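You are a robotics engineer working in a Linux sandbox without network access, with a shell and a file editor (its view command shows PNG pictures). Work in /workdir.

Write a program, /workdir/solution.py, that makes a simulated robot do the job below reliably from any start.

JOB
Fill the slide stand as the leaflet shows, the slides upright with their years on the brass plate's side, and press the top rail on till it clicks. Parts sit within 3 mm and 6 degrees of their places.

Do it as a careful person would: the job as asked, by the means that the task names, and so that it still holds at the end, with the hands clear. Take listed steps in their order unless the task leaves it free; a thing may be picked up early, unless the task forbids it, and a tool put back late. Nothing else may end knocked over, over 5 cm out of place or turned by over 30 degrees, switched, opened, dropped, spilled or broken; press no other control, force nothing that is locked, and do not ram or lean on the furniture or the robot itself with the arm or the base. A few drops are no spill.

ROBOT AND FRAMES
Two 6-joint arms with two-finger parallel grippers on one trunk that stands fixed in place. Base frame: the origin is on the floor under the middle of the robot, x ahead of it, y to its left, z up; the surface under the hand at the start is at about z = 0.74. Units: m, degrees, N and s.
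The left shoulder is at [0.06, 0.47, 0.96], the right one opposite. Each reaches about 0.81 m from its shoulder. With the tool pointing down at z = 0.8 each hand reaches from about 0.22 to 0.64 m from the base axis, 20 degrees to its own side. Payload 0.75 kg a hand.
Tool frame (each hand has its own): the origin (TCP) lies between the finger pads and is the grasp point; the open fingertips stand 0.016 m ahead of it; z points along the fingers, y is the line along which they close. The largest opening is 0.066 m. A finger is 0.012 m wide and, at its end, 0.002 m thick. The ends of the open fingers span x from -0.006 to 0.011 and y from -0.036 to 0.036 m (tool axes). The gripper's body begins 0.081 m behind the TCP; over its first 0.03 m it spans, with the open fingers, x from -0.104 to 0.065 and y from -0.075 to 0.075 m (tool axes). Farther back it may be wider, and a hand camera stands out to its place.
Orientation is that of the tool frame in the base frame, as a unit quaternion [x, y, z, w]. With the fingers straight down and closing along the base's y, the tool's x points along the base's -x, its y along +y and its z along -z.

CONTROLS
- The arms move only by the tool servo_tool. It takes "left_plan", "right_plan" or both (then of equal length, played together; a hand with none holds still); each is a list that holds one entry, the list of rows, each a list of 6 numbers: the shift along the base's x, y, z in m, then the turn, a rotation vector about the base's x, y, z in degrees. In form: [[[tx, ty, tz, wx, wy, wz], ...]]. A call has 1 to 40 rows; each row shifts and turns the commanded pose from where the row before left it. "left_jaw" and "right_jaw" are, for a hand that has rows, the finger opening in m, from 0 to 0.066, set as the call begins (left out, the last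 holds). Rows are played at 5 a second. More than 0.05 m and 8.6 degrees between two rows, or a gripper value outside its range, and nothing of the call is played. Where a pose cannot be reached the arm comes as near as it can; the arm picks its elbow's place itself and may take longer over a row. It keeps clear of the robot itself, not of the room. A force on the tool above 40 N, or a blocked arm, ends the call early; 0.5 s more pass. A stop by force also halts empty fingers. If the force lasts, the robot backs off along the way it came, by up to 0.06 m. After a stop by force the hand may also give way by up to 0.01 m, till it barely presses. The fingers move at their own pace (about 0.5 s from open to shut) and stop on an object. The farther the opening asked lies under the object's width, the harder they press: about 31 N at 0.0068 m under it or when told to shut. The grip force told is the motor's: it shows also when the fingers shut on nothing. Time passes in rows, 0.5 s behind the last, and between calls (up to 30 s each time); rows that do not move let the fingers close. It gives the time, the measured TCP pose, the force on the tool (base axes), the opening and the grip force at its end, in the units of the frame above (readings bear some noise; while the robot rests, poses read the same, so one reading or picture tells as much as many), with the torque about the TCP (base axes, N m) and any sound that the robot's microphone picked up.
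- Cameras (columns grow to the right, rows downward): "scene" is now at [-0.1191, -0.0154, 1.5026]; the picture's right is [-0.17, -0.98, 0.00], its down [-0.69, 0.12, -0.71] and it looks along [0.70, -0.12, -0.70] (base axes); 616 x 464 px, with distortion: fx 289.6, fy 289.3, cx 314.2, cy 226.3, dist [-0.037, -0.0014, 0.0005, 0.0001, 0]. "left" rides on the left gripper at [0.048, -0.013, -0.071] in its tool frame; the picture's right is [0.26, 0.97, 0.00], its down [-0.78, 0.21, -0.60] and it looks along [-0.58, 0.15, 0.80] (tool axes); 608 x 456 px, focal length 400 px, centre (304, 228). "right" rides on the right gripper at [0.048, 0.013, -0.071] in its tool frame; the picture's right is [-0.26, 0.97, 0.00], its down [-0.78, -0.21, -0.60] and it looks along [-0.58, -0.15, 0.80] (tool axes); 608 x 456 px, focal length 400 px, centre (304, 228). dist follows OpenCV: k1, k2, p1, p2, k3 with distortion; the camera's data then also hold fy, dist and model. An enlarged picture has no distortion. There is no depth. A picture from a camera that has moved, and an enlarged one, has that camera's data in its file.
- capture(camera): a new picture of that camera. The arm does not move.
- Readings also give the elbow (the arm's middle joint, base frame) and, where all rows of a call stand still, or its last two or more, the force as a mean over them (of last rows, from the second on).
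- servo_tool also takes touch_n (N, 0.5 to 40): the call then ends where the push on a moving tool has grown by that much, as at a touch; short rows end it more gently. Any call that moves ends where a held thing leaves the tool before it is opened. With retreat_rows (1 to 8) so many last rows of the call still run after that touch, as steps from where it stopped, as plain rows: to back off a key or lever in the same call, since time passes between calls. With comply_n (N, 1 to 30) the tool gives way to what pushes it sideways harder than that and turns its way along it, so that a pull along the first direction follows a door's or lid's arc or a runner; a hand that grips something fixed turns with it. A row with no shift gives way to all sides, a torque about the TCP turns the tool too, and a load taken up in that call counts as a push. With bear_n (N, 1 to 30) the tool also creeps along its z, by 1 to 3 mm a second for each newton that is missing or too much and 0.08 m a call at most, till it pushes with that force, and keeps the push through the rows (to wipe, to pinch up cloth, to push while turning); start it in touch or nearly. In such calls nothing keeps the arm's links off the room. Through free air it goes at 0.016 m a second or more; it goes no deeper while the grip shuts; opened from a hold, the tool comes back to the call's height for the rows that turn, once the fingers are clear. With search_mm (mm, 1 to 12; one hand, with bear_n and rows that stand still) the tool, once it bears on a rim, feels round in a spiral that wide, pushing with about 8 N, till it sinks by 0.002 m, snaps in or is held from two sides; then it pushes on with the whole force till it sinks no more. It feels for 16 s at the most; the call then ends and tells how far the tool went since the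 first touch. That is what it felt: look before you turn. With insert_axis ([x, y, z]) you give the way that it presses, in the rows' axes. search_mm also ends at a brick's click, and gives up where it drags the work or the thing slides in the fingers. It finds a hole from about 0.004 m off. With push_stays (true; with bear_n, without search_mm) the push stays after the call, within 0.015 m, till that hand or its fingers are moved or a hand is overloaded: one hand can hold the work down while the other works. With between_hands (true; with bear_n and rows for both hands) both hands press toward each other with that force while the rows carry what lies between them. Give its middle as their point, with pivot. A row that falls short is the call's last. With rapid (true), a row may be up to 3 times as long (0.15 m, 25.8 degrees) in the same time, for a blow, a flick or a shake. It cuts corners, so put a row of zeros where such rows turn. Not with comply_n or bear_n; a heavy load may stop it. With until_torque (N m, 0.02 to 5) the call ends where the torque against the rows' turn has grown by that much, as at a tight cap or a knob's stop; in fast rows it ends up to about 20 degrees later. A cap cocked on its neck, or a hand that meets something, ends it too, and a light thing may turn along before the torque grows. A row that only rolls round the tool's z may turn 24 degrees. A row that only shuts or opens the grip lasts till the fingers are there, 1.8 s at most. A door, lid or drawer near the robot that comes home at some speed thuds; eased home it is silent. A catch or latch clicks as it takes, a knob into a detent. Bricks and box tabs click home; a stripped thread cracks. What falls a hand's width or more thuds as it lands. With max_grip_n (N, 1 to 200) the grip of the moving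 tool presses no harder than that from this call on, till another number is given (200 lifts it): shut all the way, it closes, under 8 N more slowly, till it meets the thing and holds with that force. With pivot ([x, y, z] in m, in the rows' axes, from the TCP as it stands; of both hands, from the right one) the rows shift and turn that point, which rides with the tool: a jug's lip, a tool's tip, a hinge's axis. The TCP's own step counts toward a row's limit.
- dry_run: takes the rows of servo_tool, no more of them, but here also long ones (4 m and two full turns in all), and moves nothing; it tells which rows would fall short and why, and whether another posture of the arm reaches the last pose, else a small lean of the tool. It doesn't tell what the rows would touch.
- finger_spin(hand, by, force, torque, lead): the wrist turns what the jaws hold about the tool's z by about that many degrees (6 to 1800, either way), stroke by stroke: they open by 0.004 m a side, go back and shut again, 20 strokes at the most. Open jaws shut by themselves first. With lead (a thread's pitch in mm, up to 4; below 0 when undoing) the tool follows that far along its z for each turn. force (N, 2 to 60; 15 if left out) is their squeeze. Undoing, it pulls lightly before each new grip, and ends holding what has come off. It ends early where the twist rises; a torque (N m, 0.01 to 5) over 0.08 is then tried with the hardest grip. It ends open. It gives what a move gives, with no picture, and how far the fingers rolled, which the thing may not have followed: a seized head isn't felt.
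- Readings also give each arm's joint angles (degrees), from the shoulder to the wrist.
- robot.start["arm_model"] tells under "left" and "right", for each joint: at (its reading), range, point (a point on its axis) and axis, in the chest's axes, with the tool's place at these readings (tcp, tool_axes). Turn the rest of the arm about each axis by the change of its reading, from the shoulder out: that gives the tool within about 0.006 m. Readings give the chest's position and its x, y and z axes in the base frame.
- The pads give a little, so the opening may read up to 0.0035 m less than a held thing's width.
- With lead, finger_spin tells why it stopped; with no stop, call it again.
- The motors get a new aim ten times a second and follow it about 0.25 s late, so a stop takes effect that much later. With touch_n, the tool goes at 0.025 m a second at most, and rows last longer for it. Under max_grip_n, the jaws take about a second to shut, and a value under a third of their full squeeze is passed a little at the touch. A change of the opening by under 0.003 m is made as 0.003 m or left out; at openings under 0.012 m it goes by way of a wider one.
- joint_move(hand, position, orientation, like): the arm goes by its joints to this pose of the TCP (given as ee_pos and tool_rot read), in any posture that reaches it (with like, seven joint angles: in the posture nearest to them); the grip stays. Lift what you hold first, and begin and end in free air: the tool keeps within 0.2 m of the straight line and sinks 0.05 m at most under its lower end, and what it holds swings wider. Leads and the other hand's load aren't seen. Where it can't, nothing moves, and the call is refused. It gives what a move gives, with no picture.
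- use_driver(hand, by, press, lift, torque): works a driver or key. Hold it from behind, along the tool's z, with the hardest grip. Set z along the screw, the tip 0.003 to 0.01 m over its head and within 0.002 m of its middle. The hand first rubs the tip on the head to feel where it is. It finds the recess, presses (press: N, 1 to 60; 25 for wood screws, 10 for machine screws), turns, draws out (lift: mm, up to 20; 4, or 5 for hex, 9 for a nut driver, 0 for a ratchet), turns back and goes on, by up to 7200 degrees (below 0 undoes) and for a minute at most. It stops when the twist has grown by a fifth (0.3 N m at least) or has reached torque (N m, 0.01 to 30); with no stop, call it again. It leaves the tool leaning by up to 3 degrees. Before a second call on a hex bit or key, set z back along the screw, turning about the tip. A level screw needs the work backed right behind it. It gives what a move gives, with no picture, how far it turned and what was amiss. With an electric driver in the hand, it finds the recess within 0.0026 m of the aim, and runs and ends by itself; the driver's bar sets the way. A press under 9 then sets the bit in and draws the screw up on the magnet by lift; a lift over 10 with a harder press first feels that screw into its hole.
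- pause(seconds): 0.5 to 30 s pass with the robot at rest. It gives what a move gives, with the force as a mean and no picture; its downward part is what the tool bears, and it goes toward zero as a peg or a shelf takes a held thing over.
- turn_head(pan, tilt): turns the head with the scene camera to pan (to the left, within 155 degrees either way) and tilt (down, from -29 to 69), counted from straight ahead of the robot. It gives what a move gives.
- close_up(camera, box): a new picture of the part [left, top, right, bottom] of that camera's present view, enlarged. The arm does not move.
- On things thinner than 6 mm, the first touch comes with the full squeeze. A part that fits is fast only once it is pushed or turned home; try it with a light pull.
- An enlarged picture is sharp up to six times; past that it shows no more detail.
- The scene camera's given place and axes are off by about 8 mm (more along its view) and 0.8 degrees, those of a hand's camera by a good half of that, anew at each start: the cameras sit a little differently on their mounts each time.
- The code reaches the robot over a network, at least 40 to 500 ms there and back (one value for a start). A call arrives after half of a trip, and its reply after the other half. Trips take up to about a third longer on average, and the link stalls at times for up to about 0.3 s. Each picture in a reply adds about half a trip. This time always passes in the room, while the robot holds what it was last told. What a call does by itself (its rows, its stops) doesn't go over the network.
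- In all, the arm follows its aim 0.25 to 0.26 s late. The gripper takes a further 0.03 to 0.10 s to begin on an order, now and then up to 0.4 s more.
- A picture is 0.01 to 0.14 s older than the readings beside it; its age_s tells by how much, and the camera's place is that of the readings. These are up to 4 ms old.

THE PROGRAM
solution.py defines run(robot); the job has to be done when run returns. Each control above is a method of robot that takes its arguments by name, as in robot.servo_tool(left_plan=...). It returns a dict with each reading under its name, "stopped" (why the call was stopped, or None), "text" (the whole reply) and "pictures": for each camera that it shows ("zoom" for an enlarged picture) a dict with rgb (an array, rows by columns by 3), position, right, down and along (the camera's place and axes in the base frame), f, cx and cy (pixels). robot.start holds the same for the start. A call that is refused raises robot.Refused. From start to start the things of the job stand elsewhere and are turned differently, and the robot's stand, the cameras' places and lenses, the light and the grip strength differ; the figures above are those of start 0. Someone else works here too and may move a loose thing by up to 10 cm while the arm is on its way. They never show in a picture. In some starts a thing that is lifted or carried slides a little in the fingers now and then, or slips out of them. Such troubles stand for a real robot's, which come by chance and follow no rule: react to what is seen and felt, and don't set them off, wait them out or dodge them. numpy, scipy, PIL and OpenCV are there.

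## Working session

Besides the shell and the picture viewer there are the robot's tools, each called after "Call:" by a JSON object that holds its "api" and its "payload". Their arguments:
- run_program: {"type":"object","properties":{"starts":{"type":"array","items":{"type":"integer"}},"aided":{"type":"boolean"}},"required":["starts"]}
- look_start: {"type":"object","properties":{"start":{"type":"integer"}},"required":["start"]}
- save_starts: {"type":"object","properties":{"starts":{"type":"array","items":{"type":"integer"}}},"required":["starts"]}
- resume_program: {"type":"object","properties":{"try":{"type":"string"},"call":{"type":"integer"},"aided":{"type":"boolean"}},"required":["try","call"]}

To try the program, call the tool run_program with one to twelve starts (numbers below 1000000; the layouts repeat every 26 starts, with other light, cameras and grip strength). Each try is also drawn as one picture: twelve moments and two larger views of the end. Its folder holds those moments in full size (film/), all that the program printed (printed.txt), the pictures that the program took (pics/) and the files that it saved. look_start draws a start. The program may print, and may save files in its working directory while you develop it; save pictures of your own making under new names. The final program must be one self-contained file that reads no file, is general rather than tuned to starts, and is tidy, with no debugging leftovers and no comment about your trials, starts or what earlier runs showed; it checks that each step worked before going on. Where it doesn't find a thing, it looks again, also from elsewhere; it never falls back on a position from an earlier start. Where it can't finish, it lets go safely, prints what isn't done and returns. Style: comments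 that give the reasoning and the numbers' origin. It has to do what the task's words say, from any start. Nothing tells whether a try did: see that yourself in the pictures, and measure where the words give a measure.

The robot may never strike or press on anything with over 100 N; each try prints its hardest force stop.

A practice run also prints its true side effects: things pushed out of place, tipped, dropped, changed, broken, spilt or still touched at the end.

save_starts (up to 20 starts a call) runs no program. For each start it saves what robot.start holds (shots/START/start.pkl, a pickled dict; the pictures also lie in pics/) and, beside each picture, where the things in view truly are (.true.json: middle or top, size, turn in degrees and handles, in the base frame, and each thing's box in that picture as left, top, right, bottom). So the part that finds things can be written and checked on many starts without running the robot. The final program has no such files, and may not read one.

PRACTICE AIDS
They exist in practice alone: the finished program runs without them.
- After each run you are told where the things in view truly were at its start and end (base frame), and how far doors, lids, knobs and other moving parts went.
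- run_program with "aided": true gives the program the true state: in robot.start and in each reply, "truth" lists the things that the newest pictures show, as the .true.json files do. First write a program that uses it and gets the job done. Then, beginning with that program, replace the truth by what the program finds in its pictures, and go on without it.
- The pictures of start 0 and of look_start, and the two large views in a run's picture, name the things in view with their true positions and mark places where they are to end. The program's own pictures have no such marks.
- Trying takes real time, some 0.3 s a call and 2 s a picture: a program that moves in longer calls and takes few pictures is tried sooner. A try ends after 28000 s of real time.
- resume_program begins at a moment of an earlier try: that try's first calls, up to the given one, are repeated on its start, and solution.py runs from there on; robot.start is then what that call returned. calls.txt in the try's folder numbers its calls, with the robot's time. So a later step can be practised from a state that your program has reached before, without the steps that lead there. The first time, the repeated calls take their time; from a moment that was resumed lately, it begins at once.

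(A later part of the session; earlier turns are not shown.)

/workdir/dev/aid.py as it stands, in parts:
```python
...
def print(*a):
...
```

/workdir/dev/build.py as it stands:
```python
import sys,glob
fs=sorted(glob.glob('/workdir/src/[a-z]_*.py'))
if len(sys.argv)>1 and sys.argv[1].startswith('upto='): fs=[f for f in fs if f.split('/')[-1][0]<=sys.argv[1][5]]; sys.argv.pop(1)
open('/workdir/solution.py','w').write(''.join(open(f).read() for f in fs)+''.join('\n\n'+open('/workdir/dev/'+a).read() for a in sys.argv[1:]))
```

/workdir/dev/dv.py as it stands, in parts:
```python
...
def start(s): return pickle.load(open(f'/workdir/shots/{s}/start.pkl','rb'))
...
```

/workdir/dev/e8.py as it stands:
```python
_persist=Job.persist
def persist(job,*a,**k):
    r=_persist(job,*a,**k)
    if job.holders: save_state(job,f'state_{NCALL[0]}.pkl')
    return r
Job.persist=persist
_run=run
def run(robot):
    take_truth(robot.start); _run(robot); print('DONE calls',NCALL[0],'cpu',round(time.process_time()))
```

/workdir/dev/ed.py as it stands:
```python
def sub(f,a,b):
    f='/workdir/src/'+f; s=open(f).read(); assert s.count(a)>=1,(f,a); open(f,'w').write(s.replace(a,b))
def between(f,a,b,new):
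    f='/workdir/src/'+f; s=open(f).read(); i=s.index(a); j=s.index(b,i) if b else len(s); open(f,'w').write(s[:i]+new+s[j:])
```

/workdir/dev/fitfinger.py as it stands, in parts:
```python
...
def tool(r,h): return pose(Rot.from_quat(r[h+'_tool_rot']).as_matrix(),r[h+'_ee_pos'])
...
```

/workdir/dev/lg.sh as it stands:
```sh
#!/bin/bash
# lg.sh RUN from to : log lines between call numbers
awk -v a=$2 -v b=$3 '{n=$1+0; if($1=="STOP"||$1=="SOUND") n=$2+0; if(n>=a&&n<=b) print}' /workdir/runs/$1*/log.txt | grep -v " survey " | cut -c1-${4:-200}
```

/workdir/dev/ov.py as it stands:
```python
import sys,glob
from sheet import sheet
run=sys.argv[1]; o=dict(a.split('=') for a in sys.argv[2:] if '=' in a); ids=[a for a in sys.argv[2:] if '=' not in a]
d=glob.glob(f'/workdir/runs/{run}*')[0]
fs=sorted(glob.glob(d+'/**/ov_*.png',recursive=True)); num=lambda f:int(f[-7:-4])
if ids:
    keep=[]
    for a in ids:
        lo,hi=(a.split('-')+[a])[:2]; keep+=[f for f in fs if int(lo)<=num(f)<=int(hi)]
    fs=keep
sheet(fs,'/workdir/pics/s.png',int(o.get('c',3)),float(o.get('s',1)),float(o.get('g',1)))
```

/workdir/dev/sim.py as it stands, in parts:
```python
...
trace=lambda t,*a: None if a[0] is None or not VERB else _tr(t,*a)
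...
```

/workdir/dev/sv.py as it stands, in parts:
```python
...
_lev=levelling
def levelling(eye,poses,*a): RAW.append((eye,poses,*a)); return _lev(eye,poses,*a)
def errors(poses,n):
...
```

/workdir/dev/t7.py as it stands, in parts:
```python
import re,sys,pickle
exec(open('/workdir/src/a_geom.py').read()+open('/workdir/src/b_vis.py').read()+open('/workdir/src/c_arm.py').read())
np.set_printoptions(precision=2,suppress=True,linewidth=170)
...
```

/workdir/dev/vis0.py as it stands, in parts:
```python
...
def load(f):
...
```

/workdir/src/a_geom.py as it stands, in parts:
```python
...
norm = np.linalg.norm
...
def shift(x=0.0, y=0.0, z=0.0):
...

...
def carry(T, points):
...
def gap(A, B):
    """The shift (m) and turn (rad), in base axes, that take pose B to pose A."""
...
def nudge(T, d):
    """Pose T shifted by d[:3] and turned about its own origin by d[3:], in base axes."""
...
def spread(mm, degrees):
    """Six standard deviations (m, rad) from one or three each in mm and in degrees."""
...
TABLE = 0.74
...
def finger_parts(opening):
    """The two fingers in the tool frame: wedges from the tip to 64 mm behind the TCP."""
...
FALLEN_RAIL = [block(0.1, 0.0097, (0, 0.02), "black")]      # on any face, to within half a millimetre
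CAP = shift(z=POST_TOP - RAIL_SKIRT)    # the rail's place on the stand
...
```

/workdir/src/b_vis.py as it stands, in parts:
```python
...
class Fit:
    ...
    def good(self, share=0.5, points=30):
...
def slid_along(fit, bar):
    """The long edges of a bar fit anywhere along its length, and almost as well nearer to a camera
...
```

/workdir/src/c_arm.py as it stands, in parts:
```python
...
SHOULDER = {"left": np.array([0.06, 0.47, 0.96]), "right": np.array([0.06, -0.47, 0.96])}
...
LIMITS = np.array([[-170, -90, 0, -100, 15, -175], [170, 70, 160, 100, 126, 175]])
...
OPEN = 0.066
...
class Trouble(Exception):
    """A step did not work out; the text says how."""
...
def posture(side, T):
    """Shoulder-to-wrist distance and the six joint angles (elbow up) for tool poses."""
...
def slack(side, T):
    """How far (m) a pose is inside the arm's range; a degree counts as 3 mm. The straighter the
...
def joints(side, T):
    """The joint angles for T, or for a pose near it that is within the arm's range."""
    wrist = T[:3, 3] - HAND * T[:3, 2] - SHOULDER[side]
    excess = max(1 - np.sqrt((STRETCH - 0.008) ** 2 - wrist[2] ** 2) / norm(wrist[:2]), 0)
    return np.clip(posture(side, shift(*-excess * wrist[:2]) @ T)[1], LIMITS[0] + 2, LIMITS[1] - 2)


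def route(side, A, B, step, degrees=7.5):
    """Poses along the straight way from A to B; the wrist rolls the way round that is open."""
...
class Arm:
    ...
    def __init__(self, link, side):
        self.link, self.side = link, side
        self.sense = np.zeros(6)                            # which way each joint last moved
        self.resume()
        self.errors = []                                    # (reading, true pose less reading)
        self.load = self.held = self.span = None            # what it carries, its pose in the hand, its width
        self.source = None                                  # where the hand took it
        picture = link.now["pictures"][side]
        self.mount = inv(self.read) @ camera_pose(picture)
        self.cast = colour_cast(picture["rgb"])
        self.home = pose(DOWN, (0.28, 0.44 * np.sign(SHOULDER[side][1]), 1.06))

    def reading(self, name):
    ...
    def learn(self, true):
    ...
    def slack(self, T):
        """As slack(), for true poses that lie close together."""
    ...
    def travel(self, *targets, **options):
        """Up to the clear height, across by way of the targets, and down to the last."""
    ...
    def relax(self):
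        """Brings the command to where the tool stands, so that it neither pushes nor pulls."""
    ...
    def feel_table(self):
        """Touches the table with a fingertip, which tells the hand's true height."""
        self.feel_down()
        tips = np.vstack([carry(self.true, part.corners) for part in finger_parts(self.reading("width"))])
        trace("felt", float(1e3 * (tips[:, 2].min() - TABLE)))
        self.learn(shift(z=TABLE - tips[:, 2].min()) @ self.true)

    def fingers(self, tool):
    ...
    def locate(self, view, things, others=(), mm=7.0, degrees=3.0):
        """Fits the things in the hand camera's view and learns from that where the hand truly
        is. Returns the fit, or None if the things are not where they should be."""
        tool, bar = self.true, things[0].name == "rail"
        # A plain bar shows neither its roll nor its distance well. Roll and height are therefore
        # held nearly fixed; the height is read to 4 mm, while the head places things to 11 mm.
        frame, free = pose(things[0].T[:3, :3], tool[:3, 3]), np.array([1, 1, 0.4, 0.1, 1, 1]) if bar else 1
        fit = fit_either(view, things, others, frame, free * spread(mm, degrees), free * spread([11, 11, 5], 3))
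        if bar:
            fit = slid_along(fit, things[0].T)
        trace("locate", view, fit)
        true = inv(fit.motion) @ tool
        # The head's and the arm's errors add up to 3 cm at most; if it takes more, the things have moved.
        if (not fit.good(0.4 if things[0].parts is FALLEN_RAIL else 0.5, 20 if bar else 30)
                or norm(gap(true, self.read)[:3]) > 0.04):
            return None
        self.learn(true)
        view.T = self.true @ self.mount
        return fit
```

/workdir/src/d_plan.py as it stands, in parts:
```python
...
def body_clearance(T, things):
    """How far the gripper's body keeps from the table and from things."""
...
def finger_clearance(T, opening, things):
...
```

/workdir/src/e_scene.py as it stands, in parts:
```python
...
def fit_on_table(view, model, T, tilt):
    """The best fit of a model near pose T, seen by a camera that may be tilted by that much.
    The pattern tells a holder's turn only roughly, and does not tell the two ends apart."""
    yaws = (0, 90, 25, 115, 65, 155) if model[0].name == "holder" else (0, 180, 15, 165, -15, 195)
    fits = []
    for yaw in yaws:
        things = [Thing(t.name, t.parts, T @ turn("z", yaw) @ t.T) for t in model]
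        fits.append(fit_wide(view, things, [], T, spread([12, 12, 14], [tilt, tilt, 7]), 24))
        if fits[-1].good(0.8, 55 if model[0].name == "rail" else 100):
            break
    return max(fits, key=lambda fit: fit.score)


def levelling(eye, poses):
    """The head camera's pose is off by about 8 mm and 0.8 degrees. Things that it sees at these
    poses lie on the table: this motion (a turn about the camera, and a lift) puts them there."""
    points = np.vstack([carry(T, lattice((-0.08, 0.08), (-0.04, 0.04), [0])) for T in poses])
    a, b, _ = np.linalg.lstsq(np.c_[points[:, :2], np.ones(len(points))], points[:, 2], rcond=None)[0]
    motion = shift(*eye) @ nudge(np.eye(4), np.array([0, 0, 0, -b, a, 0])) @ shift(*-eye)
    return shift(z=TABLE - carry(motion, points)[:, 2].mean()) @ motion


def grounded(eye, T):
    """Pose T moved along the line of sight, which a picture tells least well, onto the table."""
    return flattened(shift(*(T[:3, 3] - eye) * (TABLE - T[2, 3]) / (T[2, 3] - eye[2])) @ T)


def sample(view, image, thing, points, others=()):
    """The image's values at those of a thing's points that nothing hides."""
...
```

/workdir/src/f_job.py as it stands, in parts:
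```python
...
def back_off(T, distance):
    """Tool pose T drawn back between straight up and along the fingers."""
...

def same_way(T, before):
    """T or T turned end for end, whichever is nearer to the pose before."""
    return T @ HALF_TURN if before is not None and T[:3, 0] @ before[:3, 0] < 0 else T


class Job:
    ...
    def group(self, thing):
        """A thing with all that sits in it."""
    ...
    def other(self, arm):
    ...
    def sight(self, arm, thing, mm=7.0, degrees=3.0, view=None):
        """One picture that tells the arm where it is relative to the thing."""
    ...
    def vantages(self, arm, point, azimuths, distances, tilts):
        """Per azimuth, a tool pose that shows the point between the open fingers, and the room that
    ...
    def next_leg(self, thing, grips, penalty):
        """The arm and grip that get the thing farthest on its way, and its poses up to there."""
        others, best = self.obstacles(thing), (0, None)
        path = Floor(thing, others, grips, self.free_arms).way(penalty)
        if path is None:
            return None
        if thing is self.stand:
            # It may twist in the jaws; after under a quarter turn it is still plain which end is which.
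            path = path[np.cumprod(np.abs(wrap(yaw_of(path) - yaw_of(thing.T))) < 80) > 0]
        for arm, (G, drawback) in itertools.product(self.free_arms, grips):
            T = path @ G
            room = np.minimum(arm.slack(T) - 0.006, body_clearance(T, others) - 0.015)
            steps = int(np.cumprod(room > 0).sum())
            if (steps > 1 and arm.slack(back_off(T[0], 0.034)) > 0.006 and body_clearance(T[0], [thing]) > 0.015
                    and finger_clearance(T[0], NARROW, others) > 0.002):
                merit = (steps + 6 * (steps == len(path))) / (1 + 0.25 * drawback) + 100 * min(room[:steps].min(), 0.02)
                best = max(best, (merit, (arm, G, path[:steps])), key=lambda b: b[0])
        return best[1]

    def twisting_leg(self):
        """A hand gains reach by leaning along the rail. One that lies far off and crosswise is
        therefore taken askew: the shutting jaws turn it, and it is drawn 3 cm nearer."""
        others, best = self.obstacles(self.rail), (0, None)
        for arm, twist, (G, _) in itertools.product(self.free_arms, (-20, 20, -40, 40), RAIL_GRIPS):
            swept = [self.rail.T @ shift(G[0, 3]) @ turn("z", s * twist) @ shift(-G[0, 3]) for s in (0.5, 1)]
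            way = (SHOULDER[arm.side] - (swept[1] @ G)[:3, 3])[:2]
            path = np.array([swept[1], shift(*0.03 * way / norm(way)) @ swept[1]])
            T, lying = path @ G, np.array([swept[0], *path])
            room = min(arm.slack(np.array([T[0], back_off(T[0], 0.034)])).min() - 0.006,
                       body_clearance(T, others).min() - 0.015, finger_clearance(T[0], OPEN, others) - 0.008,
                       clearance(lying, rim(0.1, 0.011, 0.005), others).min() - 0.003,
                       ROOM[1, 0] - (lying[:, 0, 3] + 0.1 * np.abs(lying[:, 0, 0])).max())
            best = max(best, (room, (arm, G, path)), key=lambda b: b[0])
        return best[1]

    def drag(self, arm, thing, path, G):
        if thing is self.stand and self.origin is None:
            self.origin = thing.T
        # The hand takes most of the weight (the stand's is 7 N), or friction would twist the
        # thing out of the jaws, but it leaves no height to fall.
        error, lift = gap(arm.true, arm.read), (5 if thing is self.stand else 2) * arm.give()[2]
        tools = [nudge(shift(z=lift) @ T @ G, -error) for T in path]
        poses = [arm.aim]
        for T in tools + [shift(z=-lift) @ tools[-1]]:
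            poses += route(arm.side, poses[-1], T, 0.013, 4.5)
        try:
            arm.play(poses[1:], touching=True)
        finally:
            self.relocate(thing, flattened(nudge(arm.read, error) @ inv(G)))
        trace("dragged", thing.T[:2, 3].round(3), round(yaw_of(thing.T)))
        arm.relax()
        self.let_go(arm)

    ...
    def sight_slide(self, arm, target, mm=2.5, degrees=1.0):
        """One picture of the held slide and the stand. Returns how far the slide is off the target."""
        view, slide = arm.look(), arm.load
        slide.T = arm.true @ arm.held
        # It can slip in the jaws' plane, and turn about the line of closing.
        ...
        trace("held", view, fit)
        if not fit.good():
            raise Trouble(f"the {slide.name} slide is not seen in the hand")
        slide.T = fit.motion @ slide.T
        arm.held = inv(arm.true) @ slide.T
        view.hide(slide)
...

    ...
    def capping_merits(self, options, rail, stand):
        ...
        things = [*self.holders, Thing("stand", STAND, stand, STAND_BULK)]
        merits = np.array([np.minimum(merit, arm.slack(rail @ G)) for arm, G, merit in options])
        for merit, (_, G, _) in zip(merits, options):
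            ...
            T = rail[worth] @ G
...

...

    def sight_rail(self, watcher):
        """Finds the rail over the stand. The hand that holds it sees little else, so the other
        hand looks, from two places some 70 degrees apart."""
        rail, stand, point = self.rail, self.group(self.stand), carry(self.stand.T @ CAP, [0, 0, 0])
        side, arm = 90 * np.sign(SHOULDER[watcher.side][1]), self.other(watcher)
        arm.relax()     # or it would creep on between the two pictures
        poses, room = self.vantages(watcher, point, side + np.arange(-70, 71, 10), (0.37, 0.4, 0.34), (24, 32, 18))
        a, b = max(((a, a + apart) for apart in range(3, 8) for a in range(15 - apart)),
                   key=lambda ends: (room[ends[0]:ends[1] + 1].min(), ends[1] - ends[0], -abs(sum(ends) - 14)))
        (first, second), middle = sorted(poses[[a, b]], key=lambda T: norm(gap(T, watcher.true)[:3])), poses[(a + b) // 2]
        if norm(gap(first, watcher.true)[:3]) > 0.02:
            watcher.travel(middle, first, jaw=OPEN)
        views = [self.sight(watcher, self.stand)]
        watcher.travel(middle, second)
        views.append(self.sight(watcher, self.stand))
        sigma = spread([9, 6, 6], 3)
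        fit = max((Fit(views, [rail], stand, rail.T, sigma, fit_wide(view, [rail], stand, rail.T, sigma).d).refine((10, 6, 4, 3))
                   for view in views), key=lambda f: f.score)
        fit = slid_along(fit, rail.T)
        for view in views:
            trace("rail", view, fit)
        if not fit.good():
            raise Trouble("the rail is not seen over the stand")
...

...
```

View /workdir/pics/s.png

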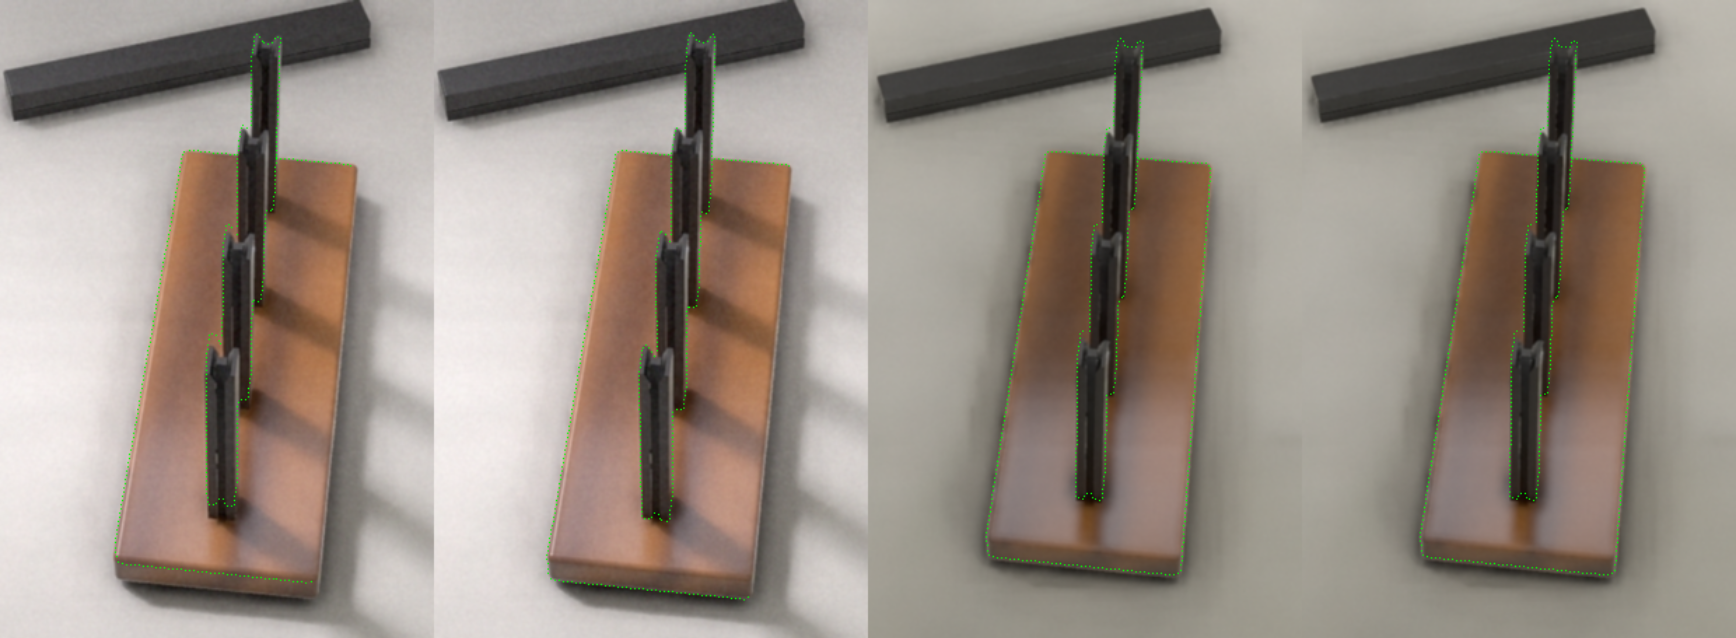

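```bash
cd /workdir/dev; cat > p.py <<'E'
from ed import *
sub('e_scene.py','''    return max(fits, key=lambda fit: fit.score)
''','''    fit = max(fits, key=lambda fit: fit.score)
    return slid_along(fit, fit.motion @ fit.things[0].T) if fit.good(0.5) and not fit.good(0.85) else fit
''')
between('e_scene.py','def levelling(','def grounded(','''def levelling(eye, poses):
    """The head camera's pose is off by about 8 mm and 0.8 degrees. Things that it sees at these
    poses lie on the table, and each is seen to 3 mm in height and a degree in slope: returns the
    likeliest motion (two tilts about the camera, and a lift) that puts them there."""
    degree = np.radians(1)
    rows = [[1 / (0.8 * degree), 0, 0, 0], [0, 1 / (0.8 * degree), 0, 0], [0, 0, 1 / 0.008, 0]]
    for T in poses:
        x, y, _ = T[:3, 3] - eye
        rows += [np.array([y, -x, 1, TABLE - T[2, 3]]) / 0.003,
                 np.array([1, 0, 0, T[1, 2]]) / degree, np.array([0, 1, 0, -T[0, 2]]) / degree]
    a, b, lift = np.linalg.lstsq(np.array(rows)[:, :3], np.array(rows)[:, 3], rcond=None)[0]
    return shift(*eye) @ nudge(np.eye(4), np.array([0, 0, lift, a, b, 0])) @ shift(*-eye)


''')
E
python3 p.py; python3 sv.py > /tmp/a.txt; awk '{print}' /tmp/a.txt | cut -c1-130 | sed 's/  */ /g' | grep -E "h0\.[0-6]|err \[[^]]*[2-9][0-9]"; python3 t35.py | sed -n '1p;8p'
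```

```text
 134 s0.95/481 h0.67/159 h0.66/157 r1.00/89 err [11 12 12 10] 5s
 131 s0.96/424 h0.80/170 h0.63/166 r0.94/94 err [16 16 15 14] 4s
 126 s0.94/490 h0.72/178 h0.89/176 r0.99/102 err [20 17 22 18] 3s
 125 s0.75/259 h0.78/195 h0.85/156 r0.91/77 err [18 18 21 20] 7s
 23 s0.88/443 h0.83/178 h0.69/174 r0.90/79 err [ 6 6 9 10] 3s
 10 s0.83/492 h0.65/161 h0.78/157 r1.00/72 err [14 16 15 16] 5s
 128 s0.93/428 h0.84/153 h0.85/156 r0.98/97 err [17 19 20 12] 3s
 124 s0.88/465 h0.76/158 h0.68/164 r0.98/93 err [3 3 3 4] 5s
 120 s0.82/532 h0.85/187 h0.85/171 r0.99/88 err [20 20 19 20] 4s
 115 s0.93/606 h0.87/210 h0.81/200 r0.95/93 err [24 27 19 20] 3s
 108 s0.93/460 h0.78/159 h0.78/159 r1.00/89 err [19 17 20 18] 5s
now mean 11.9 top [27. 22. 21. 20. 20. 20.]
(0.003, 0.003) 0.8 0.008 0.017 mean 11.9 top [27. 22. 21. 20. 20. 20.]
```

```bash
cd /workdir/dev; python3 - <<'E'
import pickle
s=pickle.load(open('/workdir/shots/0/start.pkl','rb'))
print(s['arm_model']['left']['range'])
E
cat > p.py <<'E'
from ed import *
sub('c_arm.py','''        # The head's and the arm's errors add up to 3 cm at most; if it takes more, the things have moved.
        if (not fit.good(0.4 if things[0].parts is FALLEN_RAIL else 0.5, 20 if bar else 30)
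                or norm(gap(true, self.read)[:3]) > 0.04):
            return None
''','''        if not fit.good(0.4 if things[0].parts is FALLEN_RAIL else 0.5, 20 if bar else 30):
            return None
        if norm(gap(true, self.read)[:3]) > self.worst_error:
            self.worst_error += 0.005       # most likely the things have moved, but not every time
            return None
''')
sub('c_arm.py','''        self.load = self.held = self.span = None ''','''        self.worst_error = 0.04                             # the head's 25 mm and its own 15 mm
        self.load = self.held = self.span = None ''')
sub('c_arm.py','LIMITS[0] + 2, LIMITS[1] - 2)','LIMITS[0] + 1, LIMITS[1] - 1)')
sub('c_arm.py','''        tips = np.vstack([carry(self.true, part.corners) for part in finger_parts(self.reading("width"))])
        trace("felt", float(1e3 * (tips[:, 2].min() - TABLE)))
        self.learn(shift(z=TABLE - tips[:, 2].min()) @ self.true)
''','''        height = min(carry(self.true, part.corners)[:, 2].min() for part in finger_parts(self.reading("width"))) - TABLE
        trace("felt", float(1e3 * height))
        if height > 0.014:      # the camera tells the height to 10 mm
            raise Trouble("the hand meets something above the table")
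        self.learn(shift(z=-height) @ self.true)
''')
sub('f_job.py','''def same_way(''','''def taking_slack(arm, T):
    """The arm's slack for taking something at poses T: on the way in, and feeling for the table."""
    return np.minimum(arm.slack(shift(z=0.03) @ T), arm.slack(shift(z=-0.01) @ T))


def same_way(''')
sub('f_job.py','''(steps > 1 and arm.slack(back_off(T[0], 0.034)) > 0.006 and''','''(steps > 1 and taking_slack(arm, T[0]) > 0.006 and''')
sub('f_job.py','''room = min(arm.slack(np.array([T[0], back_off(T[0], 0.034)])).min() - 0.006,
                       body_clearance(T, others).min() - 0.015, finger_clearance(T[0], OPEN, others) - 0.008,
''','''room = min(taking_slack(arm, T[0]) - 0.006, body_clearance(T, others).min() - 0.015,
                       finger_clearance(T[0], OPEN, others) - 0.008,
''')
sub('f_job.py','np.minimum(merit, arm.slack(rail @ G))','np.minimum(merit, taking_slack(arm, rail @ G))')
sub('f_job.py','''            poses += route(arm.side, poses[-1], T, 0.013, 4.5)
''','''            # A nearly straight arm goes slowly, or its joints' friction reads as 40 N on the tool.
            poses += route(arm.side, poses[-1], T, 0.013 if posture(arm.side, T)[0] < 0.56 else 0.005, 4.5)
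''')
E
python3 p.py; python3 sim.py | sed 's/([0-9,]*) way [-0-9.]* //g' | cut -c1-70; for d in 50 51 52 53 54 55; do python3 sim.py -d$d 2 10 12 16 21 23 | sed 's/([0-9,]*) way [-0-9.]* //g' | cut -c1-150 | grep -v " ok .*clip 0.00" ; done
```

```text
[[-175.0, 175.0], [-104.0, 70.0], [0.0, 0.0], [2.0, 178.0], [-175.0, 175.0], [-105.0, 126.0], [-175.0, 175.0]]
0 ok r10 s11 s11 | s11 s5 s7 [ 0.35 -0.04] 170 clip 0.000 cap r lean 0
1 ok r5 s13 | s13 [0.36 0.05] 17 clip 0.000 cap l lean 0 slack 0.071 w
2 ok s11 r4 | s11 [0.37 0.1 ] -43 clip 0.000 cap l lean 30 slack 0.027
3 ok s11 r4 | s11 [ 0.35 -0.14] -176 clip 0.000 cap r lean 30 slack 0.
4 ok r9 s12 | s12 [0.39 0.12] -26 clip 0.000 cap l lean 0 slack 0.046 
5 ok r6 s14 | s14 [0.35 0.08] 16 clip 0.000 cap l lean 0 slack 0.102 w
6 ok r4 s14 | s14 [0.38 0.11] -23 clip 0.000 cap l lean 0 slack 0.058 
7 ok r7 s11 s7 | s13 s4 [0.35 0.05] 6 clip 0.002 cap l lean 0 slack 0.
8 ok r6 s14 | s10 s4 [0.38 0.06] 19 clip 0.000 cap r lean 30 slack 0.0
9 ok r5 s11 s8 | s13 s3 [ 0.37 -0.07] 175 clip 0.000 cap r lean 30 sla
10 ok s13 r5 | s13 [ 0.31 -0.01] 83 clip 0.000 cap r lean 30 slack 0.0
11 ok r10 s11 s3 | s12 [0.34 0.06] -6 clip 0.005 cap l lean 0 slack 0.
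12 ok s6 | s6 [0.3  0.01] 92 clip 0.000 cap r lean 30 slack 0.070 watc
13 ok s7 | s7 [0.39 0.1 ] -2 clip 0.000 cap l lean 0 slack 0.086 watch
14 ok r6 s13 s11 | s11 s13 [ 0.37 -0.12] -176 clip 0.003 cap r lean 0 
15 ok s15 | s15 [ 0.32 -0.  ] 70 clip 0.000 cap r lean 0 slack 0.048 w
16 ok s7 | s7 [0.3  0.02] 105 clip 0.000 cap r lean 20 slack 0.081 wat
17 ok r2 s14 s4 | s16 [ 0.34 -0.05] 175 clip 0.000 cap r lean 0 slack 
18 ok r11 s11 s5 | s11 s5 [ 0.35 -0.06] 162 clip 0.011 cap l lean 20 s
19 ok r9 s11 | s11 [ 0.38 -0.12] -154 clip 0.004 cap r lean 10 slack 0
20 ok r4 s13 | s13 [0.36 0.07] -3 clip 0.000 cap l lean 30 slack 0.100
21 ok s5 r3 | s5 [0.34 0.04] 8 clip 0.000 cap l lean 30 slack 0.084 wa
22 ok r8 s13 | s11 s3 [ 0.39 -0.11] -136 clip 0.000 cap r lean 0 slack
23 ok s11 s5 r3 | s11 s5 [ 0.34 -0.05] -179 clip 0.000 cap r lean 30 s
24 ok r5 s9 | s9 [0.37 0.1 ] -20 clip 0.000 cap l lean 20 slack 0.086 
25 ok r3 s7 | s7 [ 0.33 -0.06] 177 clip 0.000 cap l lean 30 slack 0.04
2 TROUBLE the rail cannot be slid to where it is needed ['s11'] stand [0.428 0.104] -118 rail [ 0.65  -0.065] -76 now [0.368 0.104] -43
10 TROUBLE the rail cannot be slid to where it is needed ['s13'] stand [ 0.381 -0.19 ] 83 rail [ 0.698 -0.194] -75 now [ 0.306 -0.01 ] 83
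21 TROUBLE the rail cannot be slid to where it is needed ['s5'] stand [ 0.401 -0.015] -7 rail [ 0.65  -0.044] 106 now [0.341 0.045] 8
```

```bash
cd /workdir; dev/lg.sh 033_start133 195 262 170; grep -h "^[0-9 ]* felt" runs/02[2-3]*/log.txt runs/033*/log.txt | awk '$3>8' | head
```

```text
197 ov90 locate stand 0.88/370 [-0.7 -8.   0.3 -1.2 -0.4 -1. ]
199 ov91 locate stand 0.80/401 [ 2.8  6.8 -1.8  1.8  0.9 -0.4]
199 ov92 rail rail 0.62/108 [ 2.   3.8  0.3  0.3  0.1 -0.2]
199 ov93 rail rail 0.62/108 [ 2.   3.8  0.3  0.3  0.1 -0.2]
199 rail [-3.8  0.9 39.2  0.1  0.5 -0.1]
204 ov94 locate stand 0.85/379 [-0.1  0.1 -0.8  0.  -0.  -0.2]
206 ov95 locate stand 0.89/342 [0.5 0.1 0.6 0.2 0.1 0. ]
206 ov96 rail rail 0.52/86 [ 1.7 -1.6 -2.3  0.2 -0.2  0.6]
206 ov97 rail rail 0.52/86 [ 1.7 -1.6 -2.3  0.2 -0.2  0.6]
206 rail over [ 0.6 -0.8  9.5  0.2  0.4  0.7]
211 ov98 locate stand 0.88/338 [-0.   0.1  0.   0.  -0.  -0. ]
213 ov99 locate stand 0.86/395 [-0.3 -0.3  0.4 -0.1 -0.1  0.1]
213 ov100 rail rail 0.60/86 [ 5.1 -3.5 -4.7 -0.3 -1.4  1.1]
213 ov101 rail rail 0.60/86 [ 5.1 -3.5 -4.7 -0.3 -1.4  1.1]
213 rail over [ 3.8 -1.8  7.2 -0.1 -1.   1. ]
218 ov102 locate stand 0.85/391 [-0.  -0.3 -0.4  0.1 -0.1 -0. ]
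220 ov103 locate stand 0.88/332 [-0.1  0.5 -0.  -0.1  0.1 -0.1]
220 ov104 rail rail 0.47/85 [ 0.9 -1.3 -1.7 -0.4  0.4  0.1]
220 ov105 rail rail 0.47/85 [ 0.9 -1.3 -1.7 -0.4  0.4  0.1]
220 Setback: the rail is not seen over the stand.
226 surveyed stand [ 0.294 -0.036] 91 holder [ 0.603 -0.189] -99 holder [0.528 0.3  ] -71 | truth stand [ 0.29  -0.033] 91 rail [0.273 0.442] 180
230 ov109 locate stand 0.90/387 [ 1.4  0.7 -0.6 -0.1  0.1  0.5]
232 ov110 locate stand 0.82/406 [ 3.1  1.2 -0.6  0.1 -0.   0.3]
232 ov111 rail rail 0.73/113 [-8.9  3.2  7.9  0.3  2.  -1.9]
232 ov112 rail rail 0.73/113 [-8.9  3.2  7.9  0.3  2.  -1.9]
232 rail [-10.3   5.7  49.6   0.    2.2  -2.2]
237 ov113 locate stand 0.87/362 [ 0.2 -0.1  0.1 -0.1  0.   0. ]
239 ov114 locate stand 0.87/336 [ 1.3  0.3 -0.  -0.   0.   0.2]
239 ov115 rail rail 0.52/86 [ 0.2 -0.2 -1.3 -0.6 -0.3  0.3]
239 ov116 rail rail 0.52/86 [ 0.2 -0.2 -1.3 -0.6 -0.3  0.3]
239 rail over [ 2.1 -1.   4.6 -0.5 -0.6  0.5]
242 ov117 locate stand 0.88/340 [ 0.1 -0.   0.2 -0.  -0.   0.1]
244 ov118 locate stand 0.86/392 [ 0.5 -0.2  0.8 -0.1  0.1  0.1]
244 ov119 rail rail 0.54/85 [ 1.5 -0.9 -2.1  0.1 -0.3  0.2]
244 ov120 rail rail 0.54/85 [ 1.5 -0.9 -2.1  0.1 -0.3  0.2]
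244 rail over [ 1.4 -0.7  9.6 -0.3 -1.3  0.3]
249 ov121 locate stand 0.88/357 [ 0.1  0.2 -1.  -0.  -0.2 -0.1]
251 ov122 locate stand 0.85/324 [ 1.  -0.1 -0.1  0.1 -0.   0.1]
251 ov123 rail rail 0.59/76 [ 4.7 -3.8 -3.7  0.  -1.9  1.2]
251 ov124 rail rail 0.59/76 [ 4.7 -3.8 -3.7  0.  -1.9  1.2]
251 rail on [ 4.6 -3.2 -2.4  0.  -1.7  1.4]
252 press 4 [ 1.6  1.8 -3.2  0.3 -0.   0.2] [2.7, -4.8, 8.3]
253 press 7 [ 1.7  1.4 -3.2  0.6  0.1  0.2] [-0.9, 3.0, 8.1]
254 press 10 [ 1.8  1.4 -3.6  0.7 -0.1  0.2] [-5.7, 16.6, 7.9]
255 press 13 [ 1.8  1.4 -3.7  0.9  0.1  0.2] [-6.0, 16.8, 11.7]
256 press 16 [ 1.9  1.3 -3.7  1.1  0.1  0.2] [-2.4, 14.9, 17.2]
257 press 19 [ 2.   1.2 -4.   1.2  0.1  0.2] [-3.6, 18.6, 18.0]
   SOUND 258 heard: snap
258 press 22 [ 2.1  1.6 -4.8  1.5  0.3  0.3] [-0.5, 10.7, 23.4]
 23 felt 9.428
167 felt 17.444
187 felt 19.416
288 felt 18.806
162 felt 22.459
199 felt 19.362
224 felt 12.234
259 felt 20.981
282 felt 17.241
```

```bash
cd /workdir/dev; python3 ov.py 033_start133 96 97 100 101 104 105 c=2 s=1.25 g=1.2; grep -l "felt 17.444\|felt 18.806" ../runs/*/log.txt
```

```text
../runs/022_start116/log.txt
../runs/022_start21/log.txt
```

View /workdir/pics/s.png

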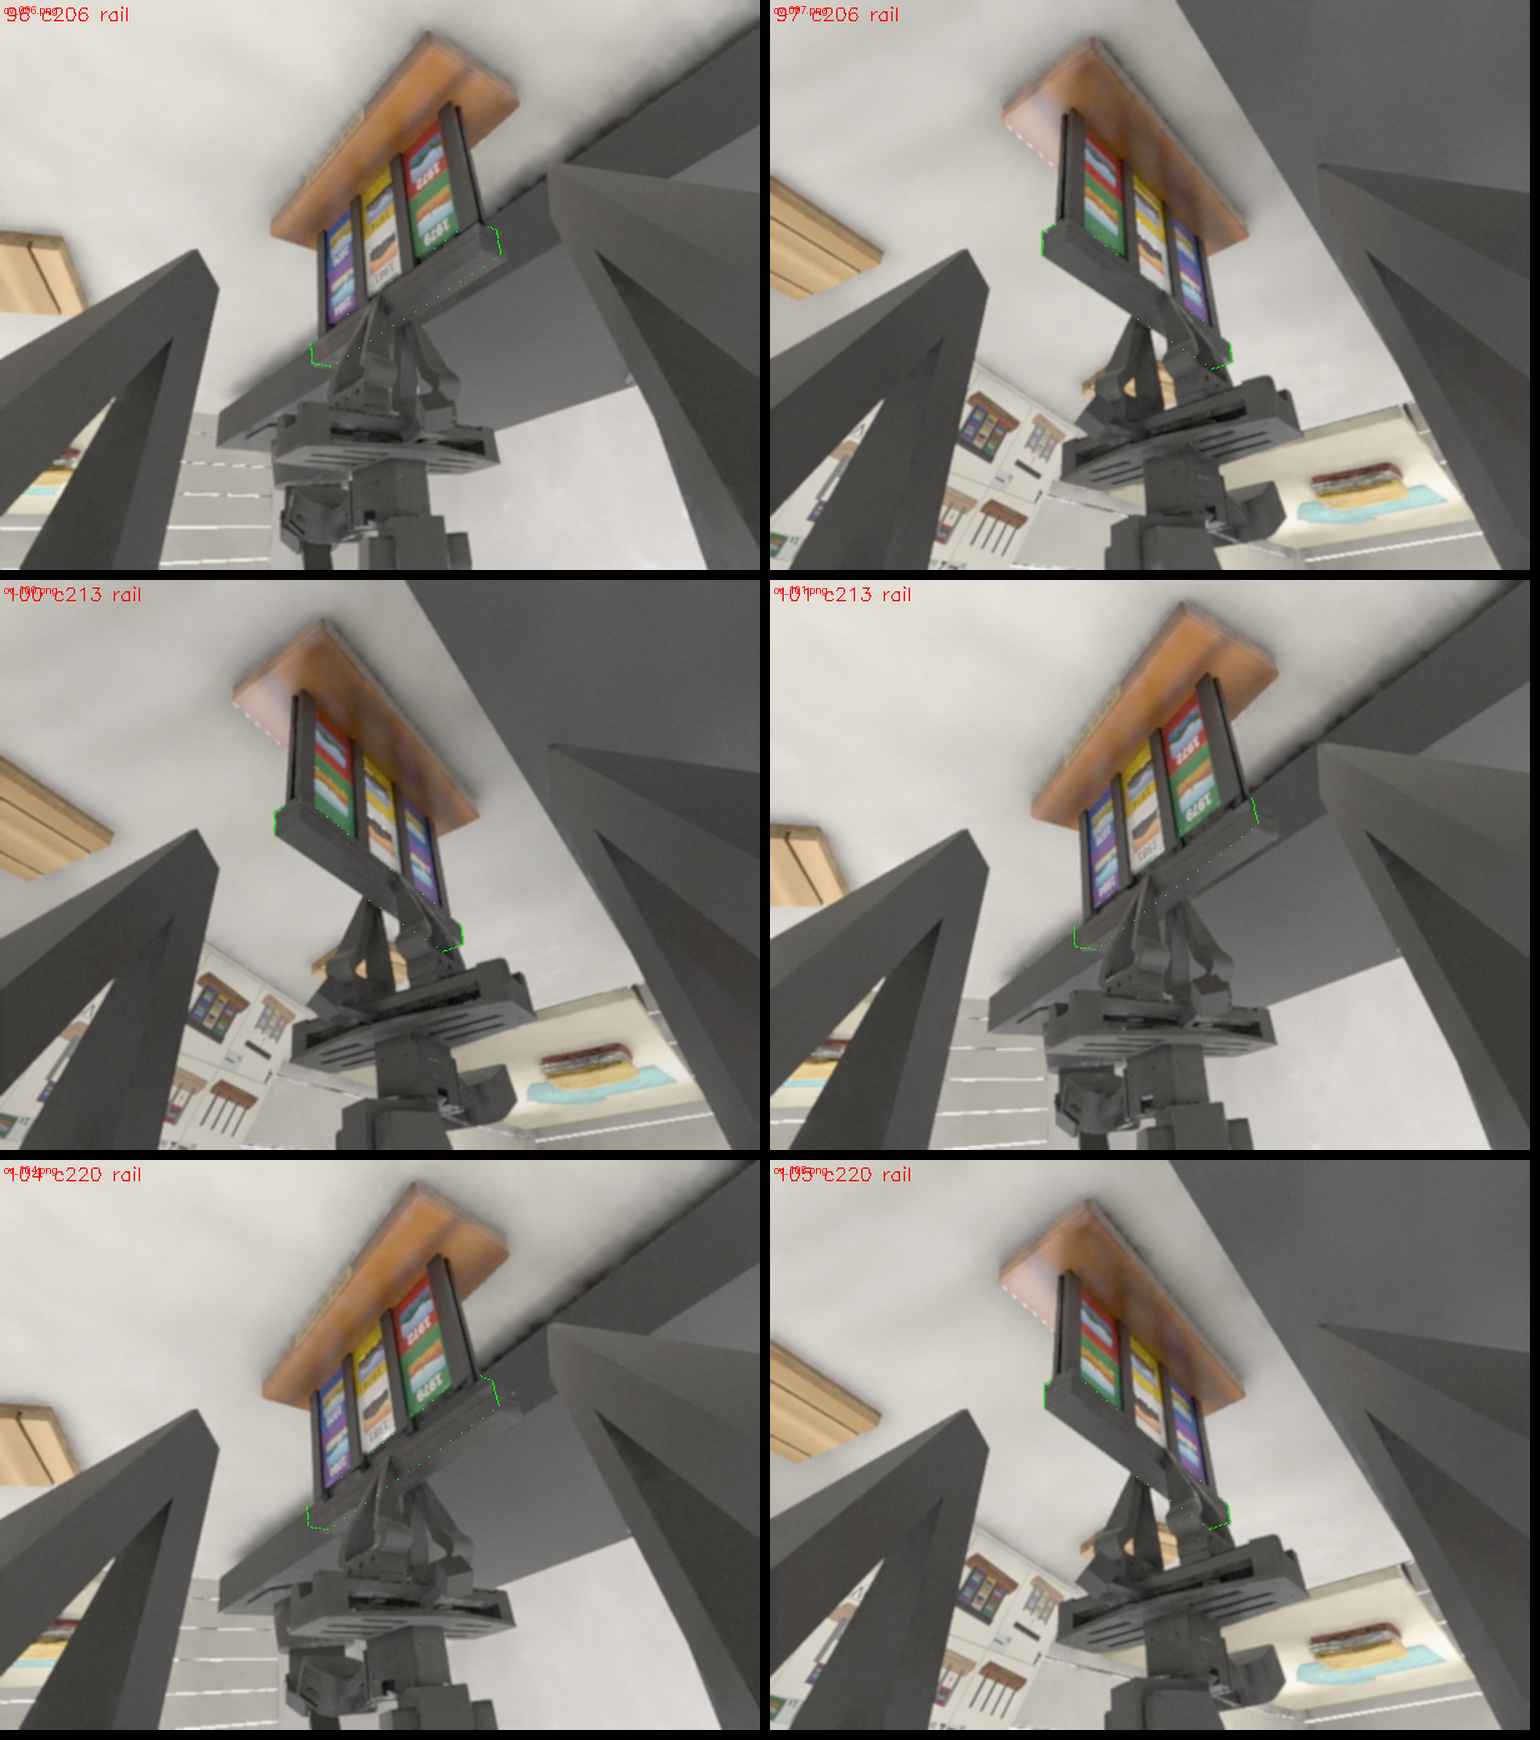

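```bash
cd /workdir/dev; cat > p.py <<'E'
from ed import *
between('f_job.py','    def sight_rail(self','        sigma = spread([9, 6, 6], 3)','''    def sight_rail(self, watcher):
        """Finds the rail over the stand. The hand that holds it sees little else, so the other
        hand looks, from three places over some 70 degrees: from one of them the black rail may
        be lost against the dark robot."""
        rail, stand, point = self.rail, self.group(self.stand), carry(self.stand.T @ CAP, [0, 0, 0])
        side, arm = 90 * np.sign(SHOULDER[watcher.side][1]), self.other(watcher)
        arm.relax()     # or it would creep on between the pictures
        poses, room = self.vantages(watcher, point, side + np.arange(-70, 71, 10), (0.37, 0.4, 0.34), (24, 32, 18))
        a, b = max(((a, a + apart) for apart in range(3, 8) for a in range(15 - apart)),
                   key=lambda ends: (room[ends[0]:ends[1] + 1].min(), ends[1] - ends[0], -abs(sum(ends) - 14)))
        (first, last), middle = sorted(poses[[a, b]], key=lambda T: norm(gap(T, watcher.true)[:3])), poses[(a + b) // 2]
        if norm(gap(first, watcher.true)[:3]) > 0.02:
            watcher.travel(middle, first, jaw=OPEN)
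        views = []
        for T in (first, middle, last):
            if T is not first:
                watcher.travel(T)
            with suppress(Trouble):
                views.append(self.sight(watcher, self.stand))
        if len(views) < 2:
            raise Trouble("the stand is not where it was")
''')
sub('f_job.py','''        if not fit.good():
            raise Trouble("the rail is not seen over the stand")''','''        if not fit.good(0.45, 45):
            raise Trouble("the rail is not seen over the stand")''')
E
python3 p.py; cd ..; grep -h " rail rail " runs/02[23]*/log.txt runs/033*/log.txt | awk '{print $5}' | uniq | sort | tr '\n' ' ' | cut -c1-500; python3 dev/build.py aid.py e8.py
```

```text
0.47/85 0.52/86 0.52/86 0.54/85 0.55/80 0.56/115 0.58/90 0.59/76 0.60/86 0.62/108 0.63/79 0.65/80 0.65/81 0.66/76 0.66/80 0.66/83 0.67/105 0.67/123 0.67/79 0.67/82 0.67/82 0.67/83 0.69/83 0.69/89 0.69/93 0.70/80 0.70/80 0.70/81 0.71/100 0.71/84 0.71/95 0.72/90 0.72/97 0.73/113 0.73/81 0.73/93 0.73/95 0.73/97 0.74/95 0.75/102 0.75/110 0.76/101 0.76/92 0.76/94 0.77/106 0.77/107 0.77/77 0.77/78 0.77/88 0.77/91 0.77/91 0.77/92 0.77/92 0.78/109 0.78/77 0.78/80 0.78/90 0.78/90 0.78/93 0.78/97 0.79/117
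```

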